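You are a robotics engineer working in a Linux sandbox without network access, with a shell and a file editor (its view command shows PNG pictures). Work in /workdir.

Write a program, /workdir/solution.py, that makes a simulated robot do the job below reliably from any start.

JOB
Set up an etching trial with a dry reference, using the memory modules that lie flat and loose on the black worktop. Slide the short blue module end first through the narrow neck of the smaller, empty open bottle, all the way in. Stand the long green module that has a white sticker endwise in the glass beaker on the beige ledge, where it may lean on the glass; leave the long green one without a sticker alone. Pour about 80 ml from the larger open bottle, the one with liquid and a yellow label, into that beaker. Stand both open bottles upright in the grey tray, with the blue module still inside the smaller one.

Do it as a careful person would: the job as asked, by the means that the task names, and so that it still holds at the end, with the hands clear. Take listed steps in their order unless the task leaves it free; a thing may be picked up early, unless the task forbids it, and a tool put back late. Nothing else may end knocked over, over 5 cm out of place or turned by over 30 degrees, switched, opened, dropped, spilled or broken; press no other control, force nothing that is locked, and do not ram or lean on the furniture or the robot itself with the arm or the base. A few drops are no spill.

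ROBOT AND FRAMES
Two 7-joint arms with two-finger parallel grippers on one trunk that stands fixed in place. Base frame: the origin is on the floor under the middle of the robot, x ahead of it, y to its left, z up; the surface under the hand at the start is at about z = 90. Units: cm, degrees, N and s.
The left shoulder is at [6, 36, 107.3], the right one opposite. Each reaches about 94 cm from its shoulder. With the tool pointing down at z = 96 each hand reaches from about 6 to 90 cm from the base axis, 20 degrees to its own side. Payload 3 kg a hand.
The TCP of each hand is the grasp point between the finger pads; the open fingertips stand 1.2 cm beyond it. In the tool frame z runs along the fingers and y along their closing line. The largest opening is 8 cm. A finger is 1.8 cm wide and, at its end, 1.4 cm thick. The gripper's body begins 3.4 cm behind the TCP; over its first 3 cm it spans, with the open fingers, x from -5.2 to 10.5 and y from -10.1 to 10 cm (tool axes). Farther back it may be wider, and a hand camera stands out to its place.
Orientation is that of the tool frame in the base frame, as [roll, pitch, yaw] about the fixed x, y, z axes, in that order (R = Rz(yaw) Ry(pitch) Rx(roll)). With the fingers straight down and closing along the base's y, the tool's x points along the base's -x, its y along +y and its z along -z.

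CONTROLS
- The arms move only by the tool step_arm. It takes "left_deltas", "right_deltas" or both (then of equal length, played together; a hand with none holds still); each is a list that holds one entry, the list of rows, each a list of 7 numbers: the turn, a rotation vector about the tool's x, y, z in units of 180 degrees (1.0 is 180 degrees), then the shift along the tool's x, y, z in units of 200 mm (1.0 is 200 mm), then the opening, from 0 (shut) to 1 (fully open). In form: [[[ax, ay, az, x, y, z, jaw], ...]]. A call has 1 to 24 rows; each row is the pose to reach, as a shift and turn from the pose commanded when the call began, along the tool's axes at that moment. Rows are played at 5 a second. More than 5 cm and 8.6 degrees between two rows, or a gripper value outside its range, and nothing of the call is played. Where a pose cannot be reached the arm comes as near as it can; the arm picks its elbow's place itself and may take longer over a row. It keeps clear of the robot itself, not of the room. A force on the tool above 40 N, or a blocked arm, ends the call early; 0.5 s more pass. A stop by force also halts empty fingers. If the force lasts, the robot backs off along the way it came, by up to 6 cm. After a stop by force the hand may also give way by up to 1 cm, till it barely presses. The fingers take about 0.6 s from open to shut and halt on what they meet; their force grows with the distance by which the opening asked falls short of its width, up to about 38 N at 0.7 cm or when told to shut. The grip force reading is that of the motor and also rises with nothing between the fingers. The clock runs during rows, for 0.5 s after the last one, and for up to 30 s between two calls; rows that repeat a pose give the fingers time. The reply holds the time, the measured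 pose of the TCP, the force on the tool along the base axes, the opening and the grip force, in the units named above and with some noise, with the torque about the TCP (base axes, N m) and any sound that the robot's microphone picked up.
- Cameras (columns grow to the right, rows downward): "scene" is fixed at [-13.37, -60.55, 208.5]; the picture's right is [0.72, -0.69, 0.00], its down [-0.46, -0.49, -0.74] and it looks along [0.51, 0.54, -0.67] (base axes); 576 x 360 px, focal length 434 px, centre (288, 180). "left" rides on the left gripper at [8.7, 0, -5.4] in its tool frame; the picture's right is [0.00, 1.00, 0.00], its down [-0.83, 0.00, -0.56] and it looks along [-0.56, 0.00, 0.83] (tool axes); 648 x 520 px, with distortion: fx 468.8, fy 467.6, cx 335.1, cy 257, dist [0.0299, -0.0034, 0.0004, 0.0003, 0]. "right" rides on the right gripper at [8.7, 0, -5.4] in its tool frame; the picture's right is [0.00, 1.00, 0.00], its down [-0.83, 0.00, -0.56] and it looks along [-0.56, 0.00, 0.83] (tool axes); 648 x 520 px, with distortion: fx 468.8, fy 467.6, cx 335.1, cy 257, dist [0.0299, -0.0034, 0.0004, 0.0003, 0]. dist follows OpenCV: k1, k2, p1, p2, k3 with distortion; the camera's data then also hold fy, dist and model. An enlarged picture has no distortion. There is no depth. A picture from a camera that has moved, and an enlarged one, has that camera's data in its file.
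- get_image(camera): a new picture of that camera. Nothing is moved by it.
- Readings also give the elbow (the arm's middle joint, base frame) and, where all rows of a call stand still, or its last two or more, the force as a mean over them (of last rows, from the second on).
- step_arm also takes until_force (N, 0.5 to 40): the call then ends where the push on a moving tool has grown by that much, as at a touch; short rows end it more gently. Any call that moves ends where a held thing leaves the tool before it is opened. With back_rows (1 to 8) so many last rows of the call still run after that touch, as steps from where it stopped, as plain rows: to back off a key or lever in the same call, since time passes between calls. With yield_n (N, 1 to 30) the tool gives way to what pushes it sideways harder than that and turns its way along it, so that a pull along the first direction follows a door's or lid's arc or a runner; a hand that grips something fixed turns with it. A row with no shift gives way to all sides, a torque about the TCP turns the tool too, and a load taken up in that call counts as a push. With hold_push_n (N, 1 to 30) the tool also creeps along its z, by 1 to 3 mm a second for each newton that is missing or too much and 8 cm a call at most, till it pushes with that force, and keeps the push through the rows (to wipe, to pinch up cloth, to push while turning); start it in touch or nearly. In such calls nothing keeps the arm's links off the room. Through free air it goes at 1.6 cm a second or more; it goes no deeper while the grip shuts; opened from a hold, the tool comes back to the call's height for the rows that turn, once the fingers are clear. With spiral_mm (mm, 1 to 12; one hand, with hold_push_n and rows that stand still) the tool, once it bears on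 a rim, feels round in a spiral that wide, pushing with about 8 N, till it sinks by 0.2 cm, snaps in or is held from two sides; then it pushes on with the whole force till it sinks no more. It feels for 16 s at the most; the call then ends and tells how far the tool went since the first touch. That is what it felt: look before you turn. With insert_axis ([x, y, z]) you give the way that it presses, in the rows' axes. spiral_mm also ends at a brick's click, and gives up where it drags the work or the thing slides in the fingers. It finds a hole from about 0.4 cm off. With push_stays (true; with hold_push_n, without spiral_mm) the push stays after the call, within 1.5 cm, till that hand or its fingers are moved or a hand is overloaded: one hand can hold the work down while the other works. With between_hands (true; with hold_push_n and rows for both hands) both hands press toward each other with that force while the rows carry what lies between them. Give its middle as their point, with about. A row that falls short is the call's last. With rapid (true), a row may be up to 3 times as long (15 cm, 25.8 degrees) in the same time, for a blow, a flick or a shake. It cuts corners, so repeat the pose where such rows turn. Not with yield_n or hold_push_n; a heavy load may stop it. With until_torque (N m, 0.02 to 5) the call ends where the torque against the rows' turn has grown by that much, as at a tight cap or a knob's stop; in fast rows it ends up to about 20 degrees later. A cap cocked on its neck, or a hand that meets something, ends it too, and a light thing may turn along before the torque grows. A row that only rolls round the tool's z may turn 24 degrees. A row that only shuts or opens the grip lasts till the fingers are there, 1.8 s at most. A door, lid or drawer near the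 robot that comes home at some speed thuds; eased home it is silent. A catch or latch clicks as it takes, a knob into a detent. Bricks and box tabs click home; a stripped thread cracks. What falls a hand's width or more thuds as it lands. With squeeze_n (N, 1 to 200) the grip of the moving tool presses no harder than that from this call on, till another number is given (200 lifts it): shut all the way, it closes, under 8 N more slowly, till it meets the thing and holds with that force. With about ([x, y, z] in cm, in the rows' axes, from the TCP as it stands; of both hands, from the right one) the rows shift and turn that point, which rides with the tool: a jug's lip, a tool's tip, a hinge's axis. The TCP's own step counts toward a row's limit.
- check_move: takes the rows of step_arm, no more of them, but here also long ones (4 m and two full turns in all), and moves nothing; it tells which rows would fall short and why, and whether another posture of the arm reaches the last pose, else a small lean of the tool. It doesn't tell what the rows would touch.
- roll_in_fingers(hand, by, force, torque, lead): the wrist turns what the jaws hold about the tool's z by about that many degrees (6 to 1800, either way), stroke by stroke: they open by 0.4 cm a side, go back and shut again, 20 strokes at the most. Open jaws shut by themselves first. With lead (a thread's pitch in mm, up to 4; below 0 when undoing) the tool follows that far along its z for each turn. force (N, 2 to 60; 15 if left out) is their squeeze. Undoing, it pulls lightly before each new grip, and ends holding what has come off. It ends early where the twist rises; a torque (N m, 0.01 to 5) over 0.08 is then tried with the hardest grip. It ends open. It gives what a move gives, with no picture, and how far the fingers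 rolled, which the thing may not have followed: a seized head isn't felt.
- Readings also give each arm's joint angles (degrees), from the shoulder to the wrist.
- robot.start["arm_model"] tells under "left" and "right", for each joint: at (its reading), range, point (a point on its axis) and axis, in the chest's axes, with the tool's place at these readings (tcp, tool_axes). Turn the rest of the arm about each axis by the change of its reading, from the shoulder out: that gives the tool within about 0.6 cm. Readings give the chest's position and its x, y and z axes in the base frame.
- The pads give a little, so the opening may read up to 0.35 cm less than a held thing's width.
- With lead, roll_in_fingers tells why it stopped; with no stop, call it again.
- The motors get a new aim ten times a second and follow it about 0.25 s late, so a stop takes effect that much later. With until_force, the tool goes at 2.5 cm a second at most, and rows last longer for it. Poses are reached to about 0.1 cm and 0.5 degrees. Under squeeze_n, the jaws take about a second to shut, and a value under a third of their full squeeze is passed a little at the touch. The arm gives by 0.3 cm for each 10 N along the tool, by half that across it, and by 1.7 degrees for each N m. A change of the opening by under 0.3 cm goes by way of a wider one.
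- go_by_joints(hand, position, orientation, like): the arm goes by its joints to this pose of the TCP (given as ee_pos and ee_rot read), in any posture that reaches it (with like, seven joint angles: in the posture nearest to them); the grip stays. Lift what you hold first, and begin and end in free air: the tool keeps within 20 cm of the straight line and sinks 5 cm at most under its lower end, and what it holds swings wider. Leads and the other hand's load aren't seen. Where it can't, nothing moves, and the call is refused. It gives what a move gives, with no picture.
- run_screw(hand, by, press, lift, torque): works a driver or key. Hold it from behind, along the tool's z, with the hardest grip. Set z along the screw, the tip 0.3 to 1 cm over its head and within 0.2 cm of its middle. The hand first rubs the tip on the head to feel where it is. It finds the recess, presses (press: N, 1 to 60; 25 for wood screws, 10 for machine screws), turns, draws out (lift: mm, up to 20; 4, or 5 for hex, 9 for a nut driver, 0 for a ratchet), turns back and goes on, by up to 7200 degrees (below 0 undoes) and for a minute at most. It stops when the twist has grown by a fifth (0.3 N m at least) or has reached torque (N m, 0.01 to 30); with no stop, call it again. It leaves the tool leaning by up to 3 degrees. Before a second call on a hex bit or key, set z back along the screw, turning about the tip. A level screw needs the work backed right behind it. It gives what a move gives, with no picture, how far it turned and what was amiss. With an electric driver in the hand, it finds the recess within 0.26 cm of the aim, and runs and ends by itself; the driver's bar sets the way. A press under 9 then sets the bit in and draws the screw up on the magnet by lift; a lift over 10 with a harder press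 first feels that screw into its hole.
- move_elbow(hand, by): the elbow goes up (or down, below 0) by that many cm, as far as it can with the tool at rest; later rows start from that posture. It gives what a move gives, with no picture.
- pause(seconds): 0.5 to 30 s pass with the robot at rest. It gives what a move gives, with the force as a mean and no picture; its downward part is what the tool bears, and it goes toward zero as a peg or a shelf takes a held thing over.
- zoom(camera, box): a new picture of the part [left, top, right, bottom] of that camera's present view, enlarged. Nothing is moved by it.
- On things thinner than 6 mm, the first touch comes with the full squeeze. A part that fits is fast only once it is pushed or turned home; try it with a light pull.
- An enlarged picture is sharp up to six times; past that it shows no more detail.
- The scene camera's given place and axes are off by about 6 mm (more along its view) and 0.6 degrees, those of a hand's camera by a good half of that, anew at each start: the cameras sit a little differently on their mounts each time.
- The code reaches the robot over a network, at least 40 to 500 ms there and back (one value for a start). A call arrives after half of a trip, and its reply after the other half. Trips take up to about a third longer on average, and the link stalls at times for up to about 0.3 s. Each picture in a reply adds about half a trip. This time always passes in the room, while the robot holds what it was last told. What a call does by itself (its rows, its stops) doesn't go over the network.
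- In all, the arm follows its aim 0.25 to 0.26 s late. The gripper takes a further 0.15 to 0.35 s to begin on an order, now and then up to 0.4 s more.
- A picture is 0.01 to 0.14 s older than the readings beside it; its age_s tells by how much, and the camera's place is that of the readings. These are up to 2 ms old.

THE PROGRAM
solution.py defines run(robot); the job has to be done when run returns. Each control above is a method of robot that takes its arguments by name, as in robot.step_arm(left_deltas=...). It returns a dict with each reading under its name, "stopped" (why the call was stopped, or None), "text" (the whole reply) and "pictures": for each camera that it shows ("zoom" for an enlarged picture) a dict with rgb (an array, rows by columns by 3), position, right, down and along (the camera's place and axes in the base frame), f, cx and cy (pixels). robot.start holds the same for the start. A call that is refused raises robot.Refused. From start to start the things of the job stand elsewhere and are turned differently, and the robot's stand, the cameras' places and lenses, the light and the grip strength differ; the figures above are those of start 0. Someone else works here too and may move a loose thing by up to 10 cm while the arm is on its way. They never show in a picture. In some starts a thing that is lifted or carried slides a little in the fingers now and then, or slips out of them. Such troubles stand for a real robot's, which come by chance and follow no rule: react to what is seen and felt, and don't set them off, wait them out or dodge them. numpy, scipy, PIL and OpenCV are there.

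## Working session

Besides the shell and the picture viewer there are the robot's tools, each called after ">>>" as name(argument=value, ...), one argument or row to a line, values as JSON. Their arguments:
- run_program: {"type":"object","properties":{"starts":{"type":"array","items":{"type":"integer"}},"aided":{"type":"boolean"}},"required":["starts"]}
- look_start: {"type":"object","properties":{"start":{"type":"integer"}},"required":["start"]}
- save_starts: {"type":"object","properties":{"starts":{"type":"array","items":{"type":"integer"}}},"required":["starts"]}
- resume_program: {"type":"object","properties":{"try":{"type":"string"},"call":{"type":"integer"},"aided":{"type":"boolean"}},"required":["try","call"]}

Start 0 reads:
clock: 0.0
left_ee_pos: [52.56, 12.82, 125.24]
left_ee_rot: [-180.0, 0.0, -180.0]
left_contact_force: [-0.4, 0.1, 0.9]
left_moment: [0.0, 0.03, 0.01]
left_opening: 7.99
left_grasp_force: 0.0
left_joint angles: [19.9, -6.9, 6.1, 99.7, 0.7, 87.1, 25.9]
left_elbow: [9.59, 33.87, 139.61]
right_ee_pos: [45.54, -29.23, 129.52]
right_ee_rot: [-180.0, 0.0, -180.0]
right_contact_force: [-0.3, 0.2, -0.2]
right_moment: [0.0, -0.01, -0.01]
right_opening: 7.99
right_grasp_force: 0.1
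right_joint angles: [4.0, -26.1, 4.2, 111.9, 1.8, 94.0, 7.9]
right_elbow: [-0.76, -35.72, 139.25]
chest position: [-0.0, -0.01, 107.3]
chest axes: [[1.0, 0.0, 0.0], [0.0, 1.0, 0.0], [0.0, 0.0, 1.0]]
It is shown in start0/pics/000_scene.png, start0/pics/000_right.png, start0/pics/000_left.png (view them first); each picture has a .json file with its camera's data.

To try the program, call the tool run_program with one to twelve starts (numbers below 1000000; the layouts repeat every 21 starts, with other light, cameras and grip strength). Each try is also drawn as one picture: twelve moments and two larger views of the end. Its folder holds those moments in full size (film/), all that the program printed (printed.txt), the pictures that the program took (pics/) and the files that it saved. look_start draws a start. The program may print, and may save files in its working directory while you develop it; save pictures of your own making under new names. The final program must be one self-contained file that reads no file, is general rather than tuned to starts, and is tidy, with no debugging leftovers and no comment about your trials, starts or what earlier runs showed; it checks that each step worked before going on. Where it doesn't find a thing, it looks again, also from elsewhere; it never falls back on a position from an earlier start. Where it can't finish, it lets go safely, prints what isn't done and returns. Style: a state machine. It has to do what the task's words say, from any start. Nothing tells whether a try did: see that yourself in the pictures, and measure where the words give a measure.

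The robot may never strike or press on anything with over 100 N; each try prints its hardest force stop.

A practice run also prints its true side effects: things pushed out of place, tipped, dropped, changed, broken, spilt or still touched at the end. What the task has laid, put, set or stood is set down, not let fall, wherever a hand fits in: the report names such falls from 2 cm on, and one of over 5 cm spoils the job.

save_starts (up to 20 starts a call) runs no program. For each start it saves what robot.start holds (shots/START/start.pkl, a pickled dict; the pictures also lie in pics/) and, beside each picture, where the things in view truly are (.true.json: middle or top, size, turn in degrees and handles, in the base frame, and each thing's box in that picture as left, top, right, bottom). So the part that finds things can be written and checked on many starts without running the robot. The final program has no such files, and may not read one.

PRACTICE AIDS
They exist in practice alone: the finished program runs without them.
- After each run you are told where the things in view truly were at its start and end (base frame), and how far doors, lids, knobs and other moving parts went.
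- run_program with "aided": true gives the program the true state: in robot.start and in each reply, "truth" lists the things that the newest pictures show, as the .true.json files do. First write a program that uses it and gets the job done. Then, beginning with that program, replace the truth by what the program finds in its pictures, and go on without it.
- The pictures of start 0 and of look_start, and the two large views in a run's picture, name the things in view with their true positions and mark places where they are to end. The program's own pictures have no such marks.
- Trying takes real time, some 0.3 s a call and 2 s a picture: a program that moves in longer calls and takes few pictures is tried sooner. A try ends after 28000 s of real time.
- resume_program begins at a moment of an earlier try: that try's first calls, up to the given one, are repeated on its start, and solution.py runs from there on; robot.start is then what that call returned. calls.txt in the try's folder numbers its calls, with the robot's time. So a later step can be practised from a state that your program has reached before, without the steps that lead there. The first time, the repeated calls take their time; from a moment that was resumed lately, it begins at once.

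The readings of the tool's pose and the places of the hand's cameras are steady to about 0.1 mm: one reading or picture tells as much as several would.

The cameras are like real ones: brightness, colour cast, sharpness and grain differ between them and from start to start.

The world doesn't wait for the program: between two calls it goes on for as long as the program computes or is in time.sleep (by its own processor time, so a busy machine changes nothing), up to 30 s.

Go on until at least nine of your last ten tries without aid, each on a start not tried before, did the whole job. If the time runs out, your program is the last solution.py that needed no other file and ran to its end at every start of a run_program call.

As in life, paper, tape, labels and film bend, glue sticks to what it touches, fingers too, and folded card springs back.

```bash
cd /workdir; ls -laR . | head -50; cat start0/pics/*.json; nproc; free -g; python3 -c "import cv2, numpy, scipy, PIL; print(cv2.__version__, numpy.__version__, scipy.__version__)"; pip list 2>/dev/null
```

```text
.:
total 16
drwxr-xr-x  4 agent agent 4096 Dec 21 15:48 .
drwxr-xr-x 22 root  root  4096 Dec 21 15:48 ..
drwxr-xr-x  2 agent agent 4096 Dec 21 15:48 pics
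drwxr-xr-x  3 agent agent 4096 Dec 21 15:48 start0

./pics:
total 8
drwxr-xr-x 2 agent agent 4096 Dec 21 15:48 .
drwxr-xr-x 4 agent agent 4096 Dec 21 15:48 ..

./start0:
total 12
drwxr-xr-x 3 agent agent 4096 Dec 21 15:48 .
drwxr-xr-x 4 agent agent 4096 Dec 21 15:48 ..
drwxr-xr-x 2 agent agent 4096 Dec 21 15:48 pics

./start0/pics:
total 1200
drwxr-xr-x 2 agent agent   4096 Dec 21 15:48 .
drwxr-xr-x 3 agent agent   4096 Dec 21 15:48 ..
-rw-r--r-- 1 agent agent    271 Jan  1  1970 000_left.json
-rw-r--r-- 1 agent agent 466226 Jan  1  1970 000_left.png
-rw-r--r-- 1 agent agent    271 Jan  1  1970 000_right.json
-rw-r--r-- 1 agent agent 425083 Jan  1  1970 000_right.png
-rw-r--r-- 1 agent agent    196 Jan  1  1970 000_scene.json
-rw-r--r-- 1 agent agent 314433 Jan  1  1970 000_scene.png
{"position": [43.94, 12.78, 130.56], "right": [-0.0007, 1.0, 0.0005], "down": [0.8263, 0.0003, 0.5633], "along": [0.5633, 0.0007, -0.8263], "f": 468.8, "cx": 335.1, "cy": 257.0, "fy": 467.6, "dist": [0.0299, -0.0034, 0.0004, 0.0003, 0], "model": "radial", "age_s": 0.076}{"position": [36.87, -29.24, 134.89], "right": [-0.0005, 1.0, 0.0005], "down": [0.8261, 0.0001, 0.5635], "along": [0.5635, 0.0007, -0.8261], "f": 468.8, "cx": 335.1, "cy": 257.0, "fy": 467.6, "dist": [0.0299, -0.0034, 0.0004, 0.0003, 0], "model": "radial", "age_s": 0.11}{"position": [-13.37, -60.55, 208.5], "right": [0.7239, -0.6899, 0.0], "down": [-0.4636, -0.4865, -0.7405], "along": [0.5109, 0.5361, -0.672], "f": 433.6, "cx": 288.0, "cy": 180.0, "age_s": 0.086}2
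               total        used        free      shared  buff/cache   available
Mem:               3           0           3           0           0           3
Swap:              0           0           0
4.12.0 2.3.5 1.16.1
```

View /workdir/start0/pics/000_scene.png

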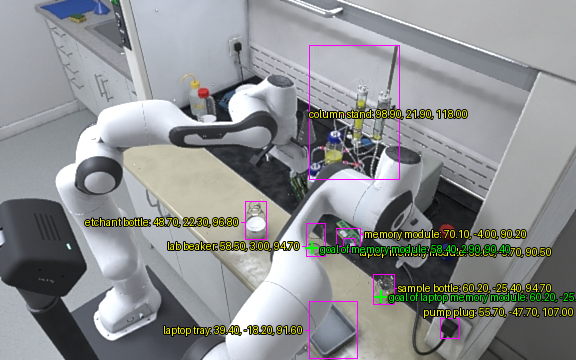

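View /workdir/start0/pics/000_right.png

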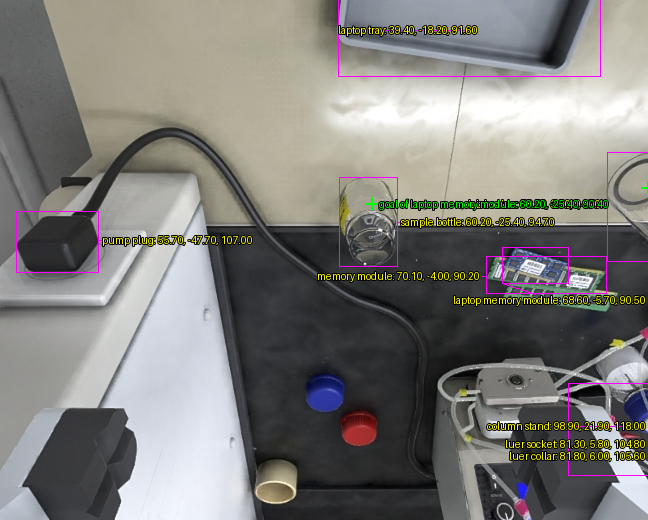

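View /workdir/start0/pics/000_left.png

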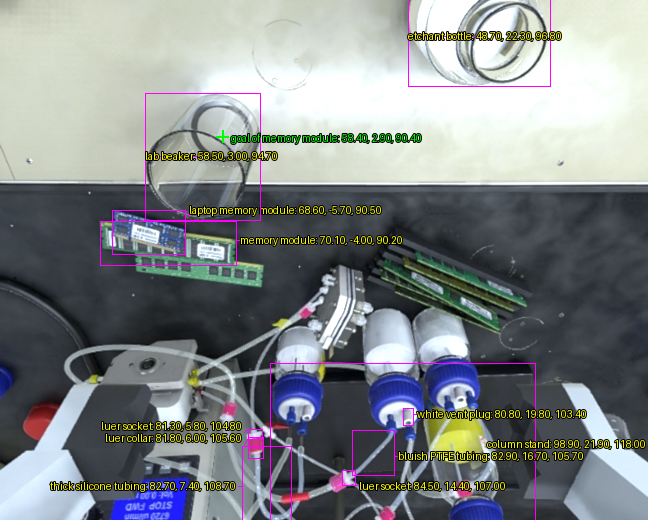

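>>> save_starts(
  starts=[0,1,2,3,4,5,6,7,8,9,10,11,12,13,14,15,16,17,18,19],
)

```text
shots/0: start.pkl, pics/000_scene.true.json, pics/000_right.true.json, pics/000_left.true.json
shots/1: start.pkl, pics/000_scene.true.json, pics/000_right.true.json, pics/000_left.true.json
shots/2: start.pkl, pics/000_scene.true.json, pics/000_right.true.json, pics/000_left.true.json
shots/3: start.pkl, pics/000_scene.true.json, pics/000_right.true.json, pics/000_left.true.json
shots/4: start.pkl, pics/000_scene.true.json, pics/000_right.true.json, pics/000_left.true.json
shots/5: start.pkl, pics/000_scene.true.json, pics/000_right.true.json, pics/000_left.true.json
shots/6: start.pkl, pics/000_scene.true.json, pics/000_right.true.json, pics/000_left.true.json
shots/7: start.pkl, pics/000_scene.true.json, pics/000_right.true.json, pics/000_left.true.json
shots/8: start.pkl, pics/000_scene.true.json, pics/000_right.true.json, pics/000_left.true.json
shots/9: start.pkl, pics/000_scene.true.json, pics/000_right.true.json, pics/000_left.true.json
shots/10: start.pkl, pics/000_scene.true.json, pics/000_right.true.json, pics/000_left.true.json
shots/11: start.pkl, pics/000_scene.true.json, pics/000_right.true.json, pics/000_left.true.json
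shots/12: start.pkl, pics/000_scene.true.json, pics/000_right.true.json, pics/000_left.true.json
shots/13: start.pkl, pics/000_scene.true.json, pics/000_right.true.json, pics/000_left.true.json
shots/14: start.pkl, pics/000_scene.true.json, pics/000_right.true.json, pics/000_left.true.json
shots/15: start.pkl, pics/000_scene.true.json, pics/000_right.true.json, pics/000_left.true.json
shots/16: start.pkl, pics/000_scene.true.json, pics/000_right.true.json, pics/000_left.true.json
shots/17: start.pkl, pics/000_scene.true.json, pics/000_right.true.json, pics/000_left.true.json
shots/18: start.pkl, pics/000_scene.true.json, pics/000_right.true.json, pics/000_left.true.json
shots/19: start.pkl, pics/000_scene.true.json, pics/000_right.true.json, pics/000_left.true.json
```

>>> look_start(
  start=1,
)

```text
clock: 0.0
left_ee_pos: [50.64, 25.04, 124.21]
left_ee_rot: [180.0, 0.0, 180.0]
left_contact_force: [0.0, 0.5, 0.2]
left_moment: [-0.02, 0.01, 0.02]
left_opening: 8.0
left_grasp_force: 0.1
left_joint angles: [6.5, -17.9, 6.0, 112.6, 1.9, 85.2, 12.1]
left_elbow: [3.96, 35.4, 139.67]
right_ee_pos: [47.74, -23.42, 128.75]
right_ee_rot: [180.0, 0.0, -180.0]
right_contact_force: [0.4, 0.1, -1.1]
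right_moment: [0.02, -0.01, 0.0]
right_opening: 7.98
right_grasp_force: 0.1
right_joint angles: [5.6, -20.7, 8.7, 108.2, 3.1, 92.2, 13.9]
right_elbow: [2.48, -34.92, 139.69]
chest position: [-0.0, -0.02, 107.31]
chest axes: [[1.0, -0.0002, 0.0], [0.0002, 1.0, 0.0], [0.0, 0.0, 1.0]]
pictures: runs/002_start1/pics/000_scene.png, runs/002_start1/pics/000_right.png, runs/002_start1/pics/000_left.png
```

>>> save_starts(
  starts=[20,21,22,23,42],
)

```text
shots/20: start.pkl, pics/000_scene.true.json, pics/000_right.true.json, pics/000_left.true.json
shots/21: start.pkl, pics/000_scene.true.json, pics/000_right.true.json, pics/000_left.true.json
shots/22: start.pkl, pics/000_scene.true.json, pics/000_right.true.json, pics/000_left.true.json
shots/23: start.pkl, pics/000_scene.true.json, pics/000_right.true.json, pics/000_left.true.json
shots/42: start.pkl, pics/000_scene.true.json, pics/000_right.true.json, pics/000_left.true.json
```

```bash
cd /workdir; ls shots/0 shots/0/pics; for c in scene left right; do echo; echo $c; cat shots/0/pics/000_$c.true.json; done; python3 -c "
import pickle
s=pickle.load(open('shots/0/start.pkl','rb'))
for k,v in s.items():
    if k=='pictures':
        for c,p in v.items(): print(c,{a:(b if a!='rgb' else b.shape) for a,b in p.items()})
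    else: print(k,repr(v))
"
```

```text
shots/0:
pics
start.pkl

shots/0/pics:
000_left.json
000_left.png
000_left.true.json
000_right.json
000_right.png
000_right.true.json
000_scene.json
000_scene.png
000_scene.true.json

scene
{"time_s": 0.0, "things": [{"name": "laptop memory module", "centre": [68.6, -5.7, 90.5], "size": [6.8, 3.0, 0.3], "yaw": 72.0, "tilt": 2, "foot_top_z": [90.2, 90.7], "box": [343, 238, 355, 251]}, {"name": "sample bottle", "top": [60.2, -25.4, 90.4], "size": [3.8, 3.8], "yaw": -2.0}, {"name": "column stand", "centre": [98.9, 21.9, 118.0], "size": [33.7, 22.0, 56.0], "yaw": -90.0, "tilt": 0, "foot_top_z": [90.0, 146.0], "box": [309, 45, 399, 179]}, {"name": "memory module", "centre": [70.1, -4.0, 90.2], "size": [13.3, 3.2, 0.3], "yaw": -99.0, "tilt": 2, "foot_top_z": [90.0, 90.5], "box": [336, 228, 360, 246]}, {"name": "beaker", "top": [58.4, 2.9, 90.4], "size": [4.7, 4.7], "yaw": -142.0}, {"name": "etchant bottle", "centre": [48.7, 22.3, 96.8], "size": [7.2, 7.2, 13.7], "yaw": 178.0, "tilt": 0, "foot_top_z": [90.0, 103.7], "box": [245, 201, 266, 239]}, {"name": "lab beaker", "centre": [58.5, 3.0, 94.7], "size": [7.5, 7.1, 9.5], "yaw": -142.0, "tilt": 0, "foot_top_z": [90.0, 99.5], "box": [306, 223, 325, 256]}, {"name": "laptop tray", "centre": [39.4, -18.2, 91.6], "size": [19.0, 12.4, 3.2], "yaw": 82.0, "tilt": 0, "foot_top_z": [90.0, 93.2], "box": [309, 301, 357, 358]}, {"name": "sample bottle", "centre": [60.2, -25.4, 94.7], "size": [5.6, 5.6, 9.4], "yaw": -2.0, "tilt": 0, "foot_top_z": [90.0, 99.3], "box": [373, 274, 394, 304]}, {"name": "pump plug", "centre": [55.7, -47.7, 107.0], "size": [3.6, 4.0, 4.5], "yaw": -90.0, "tilt": 90, "foot_top_z": [105.0, 109.0], "box": [440, 318, 459, 338]}, {"name": "thick silicone tubing", "centre": [82.7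, 7.4, 108.7], "corners": [[83.7, 8.7, 104.5], [83.7, 8.7, 104.5], [82.0, 5.7, 112.8], [82.0, 5.7, 112.8]], "top_z": 112.8}, {"name": "luer collar", "centre": [81.8, 6.0, 105.6], "size": [1.2, 1.2, 1.2], "yaw": -84.0, "tilt": 33, "foot_top_z": [104.7, 106.5]}, {"name": "luer socket", "centre": [81.3, 5.8, 104.8], "size": [0.8, 0.8, 0.7], "yaw": -84.0, "tilt": 33, "foot_top_z": [104.2, 105.3]}, {"name": "bluish PTFE tubing", "centre": [82.9, 16.7, 105.7], "corners": [[84.3, 14.8, 106.9], [81.6, 18.4, 104.4], [81.6, 18.4, 104.4], [84.3, 14.8, 106.9]], "top_z": 106.9}, {"name": "white vent plug", "centre": [80.8, 19.8, 103.4], "size": [0.9, 0.9, 1.3], "yaw": -90.0, "tilt": 0, "foot_top_z": [102.7, 104.0]}, {"name": "luer socket", "centre": [84.5, 14.4, 107.0], "size": [0.8, 0.8, 0.9], "yaw": -145.0, "tilt": 73, "foot_top_z": [106.3, 107.7]}]}
left
{"time_s": 0.0, "things": [{"name": "laptop memory module", "centre": [68.6, -5.7, 90.5], "size": [6.8, 3.0, 0.3], "yaw": 72.0, "tilt": 2, "foot_top_z": [90.2, 90.7], "box": [112, 210, 185, 254]}, {"name": "sample bottle", "top": [60.2, -25.4, 90.4], "size": [3.8, 3.8], "yaw": -2.0}, {"name": "column stand", "centre": [98.9, 21.9, 118.0], "size": [33.7, 22.0, 56.0], "yaw": -90.0, "tilt": 0, "foot_top_z": [90.0, 146.0], "box": [270, 363, 535, 526]}, {"name": "memory module", "centre": [70.1, -4.0, 90.2], "size": [13.3, 3.2, 0.3], "yaw": -99.0, "tilt": 2, "foot_top_z": [90.0, 90.5], "box": [100, 221, 236, 265]}, {"name": "beaker", "top": [58.4, 2.9, 90.4], "size": [4.7, 4.7], "yaw": -142.0}, {"name": "etchant bottle", "centre": [48.7, 22.3, 96.8], "size": [7.2, 7.2, 13.7], "yaw": 178.0, "tilt": 0, "foot_top_z": [90.0, 103.7], "box": [408, -12, 550, 86]}, {"name": "lab beaker", "centre": [58.5, 3.0, 94.7], "size": [7.5, 7.1, 9.5], "yaw":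 -142.0, "tilt": 0, "foot_top_z": [90.0, 99.5], "box": [145, 93, 260, 220]}, {"name": "laptop tray", "centre": [39.4, -18.2, 91.6], "size": [19.0, 12.4, 3.2], "yaw": 82.0, "tilt": 0, "foot_top_z": [90.0, 93.2]}, {"name": "sample bottle", "centre": [60.2, -25.4, 94.7], "size": [5.6, 5.6, 9.4], "yaw": -2.0, "tilt": 0, "foot_top_z": [90.0, 99.3]}, {"name": "pump plug", "centre": [55.7, -47.7, 107.0], "size": [3.6, 4.0, 4.5], "yaw": -90.0, "tilt": 90, "foot_top_z": [105.0, 109.0]}, {"name": "thick silicone tubing", "centre": [82.7, 7.4, 108.7], "corners": [[83.7, 8.7, 104.5], [83.7, 8.7, 104.5], [82.0, 5.7, 112.8], [82.0, 5.7, 112.8]], "top_z": 112.8, "box": [242, 446, 291, 522]}, {"name": "luer collar", "centre": [81.8, 6.0, 105.6], "size": [1.2, 1.2, 1.2], "yaw": -84.0, "tilt": 33, "foot_top_z": [104.7, 106.5], "box": [248, 437, 263, 458]}, {"name": "luer socket", "centre": [81.3, 5.8, 104.8], "size": [0.8, 0.8, 0.7], "yaw": -84.0, "tilt": 33, "foot_top_z": [104.2, 105.3], "box": [248, 429, 262, 439]}, {"name": "bluish PTFE tubing", "centre": [82.9, 16.7, 105.7], "corners": [[84.3, 14.8, 106.9], [81.6, 18.4, 104.4], [81.6, 18.4, 104.4], [84.3, 14.8, 106.9]], "top_z": 106.9, "box": [352, 430, 394, 475]}, {"name": "white vent plug", "centre": [80.8, 19.8, 103.4], "size": [0.9, 0.9, 1.3], "yaw": -90.0, "tilt": 0, "foot_top_z": [102.7, 104.0], "box": [403, 408, 413, 425]}, {"name": "luer socket", "centre": [84.5, 14.4, 107.0], "size": [0.8, 0.8, 0.9], "yaw": -145.0, "tilt": 73, "foot_top_z": [106.3, 107.7], "box": [342, 470, 355, 485]}]}
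right
{"time_s": 0.0, "things": [{"name": "laptop memory module", "centre": [68.6, -5.7, 90.5], "size": [6.8, 3.0, 0.3], "yaw": 72.0, "tilt": 2, "foot_top_z": [90.2, 90.7], "box": [502, 247, 568, 283]}, {"name": "sample bottle", "top": [60.2, -25.4, 90.4], "size": [3.8, 3.8], "yaw": -2.0}, {"name": "column stand", "centre": [98.9, 21.9, 118.0], "size": [33.7, 22.0, 56.0], "yaw": -90.0, "tilt": 0, "foot_top_z": [90.0, 146.0], "box": [568, 383, 673, 475]}, {"name": "memory module", "centre": [70.1, -4.0, 90.2], "size": [13.3, 3.2, 0.3], "yaw": -99.0, "tilt": 2, "foot_top_z": [90.0, 90.5], "box": [486, 256, 606, 293]}, {"name": "beaker", "top": [58.4, 2.9, 90.4], "size": [4.7, 4.7], "yaw": -142.0}, {"name": "etchant bottle", "centre": [48.7, 22.3, 96.8], "size": [7.2, 7.2, 13.7], "yaw": 178.0, "tilt": 0, "foot_top_z": [90.0, 103.7]}, {"name": "lab beaker", "centre": [58.5, 3.0, 94.7], "size": [7.5, 7.1, 9.5], "yaw": -142.0, "tilt": 0, "foot_top_z": [90.0, 99.5], "box": [607, 152, 671, 261]}, {"name": "laptop tray", "centre": [39.4, -18.2, 91.6], "size": [19.0, 12.4, 3.2], "yaw": 82.0, "tilt": 0, "foot_top_z": [90.0, 93.2], "box": [338, -12, 600, 76]}, {"name": "sample bottle", "centre": [60.2, -25.4, 94.7], "size": [5.6, 5.6, 9.4], "yaw": -2.0, "tilt": 0, "foot_top_z": [90.0, 99.3], "box": [339, 177, 397, 266]}, {"name": "pump plug", "centre": [55.7, -47.7, 107.0], "size": [3.6, 4.0, 4.5], "yaw": -90.0, "tilt": 90, "foot_top_z": [105.0, 109.0], "box": [16, 211, 98, 272]}, {"name": "thick silicone tubing", "centre": [82.7, 7.4, 108.7], "corners": [[83.7, 8.7, 104.5], [83.7, 8.7, 104.5], [82.0, 5.7, 112.8], [82.0, 5.7, 112.8]], "top_z": 112.8}, {"name": "luer collar", "centre": [81.8, 6.0, 105.6], "size": [1.2, 1.2, 1.2], "yaw": -84.0, "tilt": 33, "foot_top_z": [104.7, 106.5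], "box": [661, 447, 673, 465]}, {"name": "luer socket", "centre": [81.3, 5.8, 104.8], "size": [0.8, 0.8, 0.7], "yaw": -84.0, "tilt": 33, "foot_top_z": [104.2, 105.3], "box": [659, 440, 672, 449]}, {"name": "bluish PTFE tubing", "centre": [82.9, 16.7, 105.7], "corners": [[84.3, 14.8, 106.9], [81.6, 18.4, 104.4], [81.6, 18.4, 104.4], [84.3, 14.8, 106.9]], "top_z": 106.9}, {"name": "white vent plug", "centre": [80.8, 19.8, 103.4], "size": [0.9, 0.9, 1.3], "yaw": -90.0, "tilt": 0, "foot_top_z": [102.7, 104.0]}, {"name": "luer socket", "centre": [84.5, 14.4, 107.0], "size": [0.8, 0.8, 0.9], "yaw": -145.0, "tilt": 73, "foot_top_z": [106.3, 107.7]}]}stopped None
text 'clock: 0.0\nleft_ee_pos: [52.56, 12.82, 125.24]\nleft_ee_rot: [-180.0, 0.0, -180.0]\nleft_contact_force: [-0.4, 0.1, 0.9]\nleft_moment: [0.0, 0.03, 0.01]\nleft_opening: 7.99\nleft_grasp_force: 0.0\nleft_joint angles: [19.9, -6.9, 6.1, 99.7, 0.7, 87.1, 25.9]\nleft_elbow: [9.59, 33.87, 139.61]\nright_ee_pos: [45.54, -29.23, 129.52]\nright_ee_rot: [-180.0, 0.0, -180.0]\nright_contact_force: [-0.3, 0.2, -0.2]\nright_moment: [0.0, -0.01, -0.01]\nright_opening: 7.99\nright_grasp_force: 0.1\nright_joint angles: [4.0, -26.1, 4.2, 111.9, 1.8, 94.0, 7.9]\nright_elbow: [-0.76, -35.72, 139.25]\nchest position: [-0.0, -0.01, 107.3]\nchest axes: [[1.0, 0.0, 0.0], [0.0, 1.0, 0.0], [0.0, 0.0, 1.0]]'
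clock 0.0
left_ee_pos [52.56, 12.82, 125.24]
left_ee_rot [-180.0, 0.0, -180.0]
left_contact_force [-0.4, 0.1, 0.9]
left_moment [0.0, 0.03, 0.01]
left_opening 7.99
left_grasp_force 0.0
left_joint angles [19.9, -6.9, 6.1, 99.7, 0.7, 87.1, 25.9]
left_elbow [9.59, 33.87, 139.61]
right_ee_pos [45.54, -29.23, 129.52]
right_ee_rot [-180.0, 0.0, -180.0]
right_contact_force [-0.3, 0.2, -0.2]
right_moment [0.0, -0.01, -0.01]
right_opening 7.99
right_grasp_force 0.1
right_joint angles [4.0, -26.1, 4.2, 111.9, 1.8, 94.0, 7.9]
right_elbow [-0.76, -35.72, 139.25]
chest position [-0.0, -0.01, 107.3]
chest axes [[1.0, 0.0, 0.0], [0.0, 1.0, 0.0], [0.0, 0.0, 1.0]]
scene {'position': array([-13.37, -60.55, 208.5 ]), 'right': array([ 0.7239, -0.6899,  0.    ]), 'down': array([-0.4636, -0.4865, -0.7405]), 'along': array([ 0.5109,  0.5361, -0.672 ]), 'f': 433.6, 'cx': 288.0, 'cy': 180.0, 'age_s': 0.086, 'rgb': (360, 576, 3)}
right {'position': array([ 36.87, -29.24, 134.89]), 'right': array([-5.e-04,  1.e+00,  5.e-04]), 'down': array([8.261e-01, 1.000e-04, 5.635e-01]), 'along': array([ 5.635e-01,  7.000e-04, -8.261e-01]), 'f': 468.8, 'cx': 335.1, 'cy': 257.0, 'fy': 467.6, 'dist': array([ 0.0299, -0.0034,  0.0004,  0.0003,  0.    ]), 'model': 'radial', 'age_s': 0.11, 'rgb': (520, 648, 3)}
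left {'position': array([ 43.94,  12.78, 130.56]), 'right': array([-7.e-04,  1.e+00,  5.e-04]), 'down': array([8.263e-01, 3.000e-04, 5.633e-01]), 'along': array([ 5.633e-01,  7.000e-04, -8.263e-01]), 'f': 468.8, 'cx': 335.1, 'cy': 257.0, 'fy': 467.6, 'dist': array([ 0.0299, -0.0034,  0.0004,  0.0003,  0.    ]), 'model': 'radial', 'age_s': 0.076, 'rgb': (520, 648, 3)}
arm_model {'left': {'at': [19.87, -6.86, 6.12, 99.72, 0.73, 87.11, 25.91], 'range': [[-164.0, 164.0], [-99.0, 99.0], [-164.0, 164.0], [6.0, 174.0], [-164.0, 164.0], [-33.0, 179.0], [-209.0, 119.0]], 'point': [[6.0, 36.0, 0.0], [6.0, 36.0, 0.0], [2.45, 37.28, 31.37], [9.81, 33.69, 32.35], [44.64, 16.65, 38.65], [44.64, 16.65, 38.65], [52.55, 12.81, 27.95]], 'axis': [[0.0, 0.0, -1.0], [0.3399, 0.9405, 0.0], [0.1123, -0.0406, -0.9928], [0.4375, 0.8991, 0.0127], [-0.8983, 0.4364, 0.0506], [0.437, 0.8995, -0.0001], [0.0001, 0.0, 1.0]], 'slides': [False, False, False, False, False, False, False], 'tcp': [52.55, 12.81, 17.95], 'tool_axes': [[-1.0, -0.0001, 0.0001], [-0.0001, 1.0, 0.0], [-0.0001, 0.0, -1.0]]}, 'right': {'at': [4.01, -26.05, 4.16, 111.95, 1.83, 94.04, 7.88], 'range': [[-164.0, 164.0], [-99.0, 99.0], [-164.0, 164.0], [6.0, 174.0], [-164.0, 164.0], [-33.0, 179.0], [-209.0, 119.0]], 'point': [[6.0, -36.0, 0.0], [6.0, -36.0, 0.0], [-7.84, -36.97, 28.39], [-0.51, -35.86, 32.0], [36.82, -30.42, 42.93], [36.82, -30.42, 42.93], [45.54, -29.21, 32.23]], 'axis': [[0.0, 0.0, 1.0], [-0.07, 0.9975, 0.0], [-0.4381, -0.0307, 0.8984], [-0.1349, 0.9904, -0.0319], [0.9881, 0.1368, 0.0705], [-0.1372, 0.9906, 0.0], [0.0001, 0.0, -1.0]], 'slides': [False, False, False, False, False, False, False], 'tcp': [45.54, -29.22, 22.23], 'tool_axes': [[-1.0, 0.0, -0.0001], [0.0, 1.0, 0.0], [0.0001, 0.0, -1.0]]}}
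```

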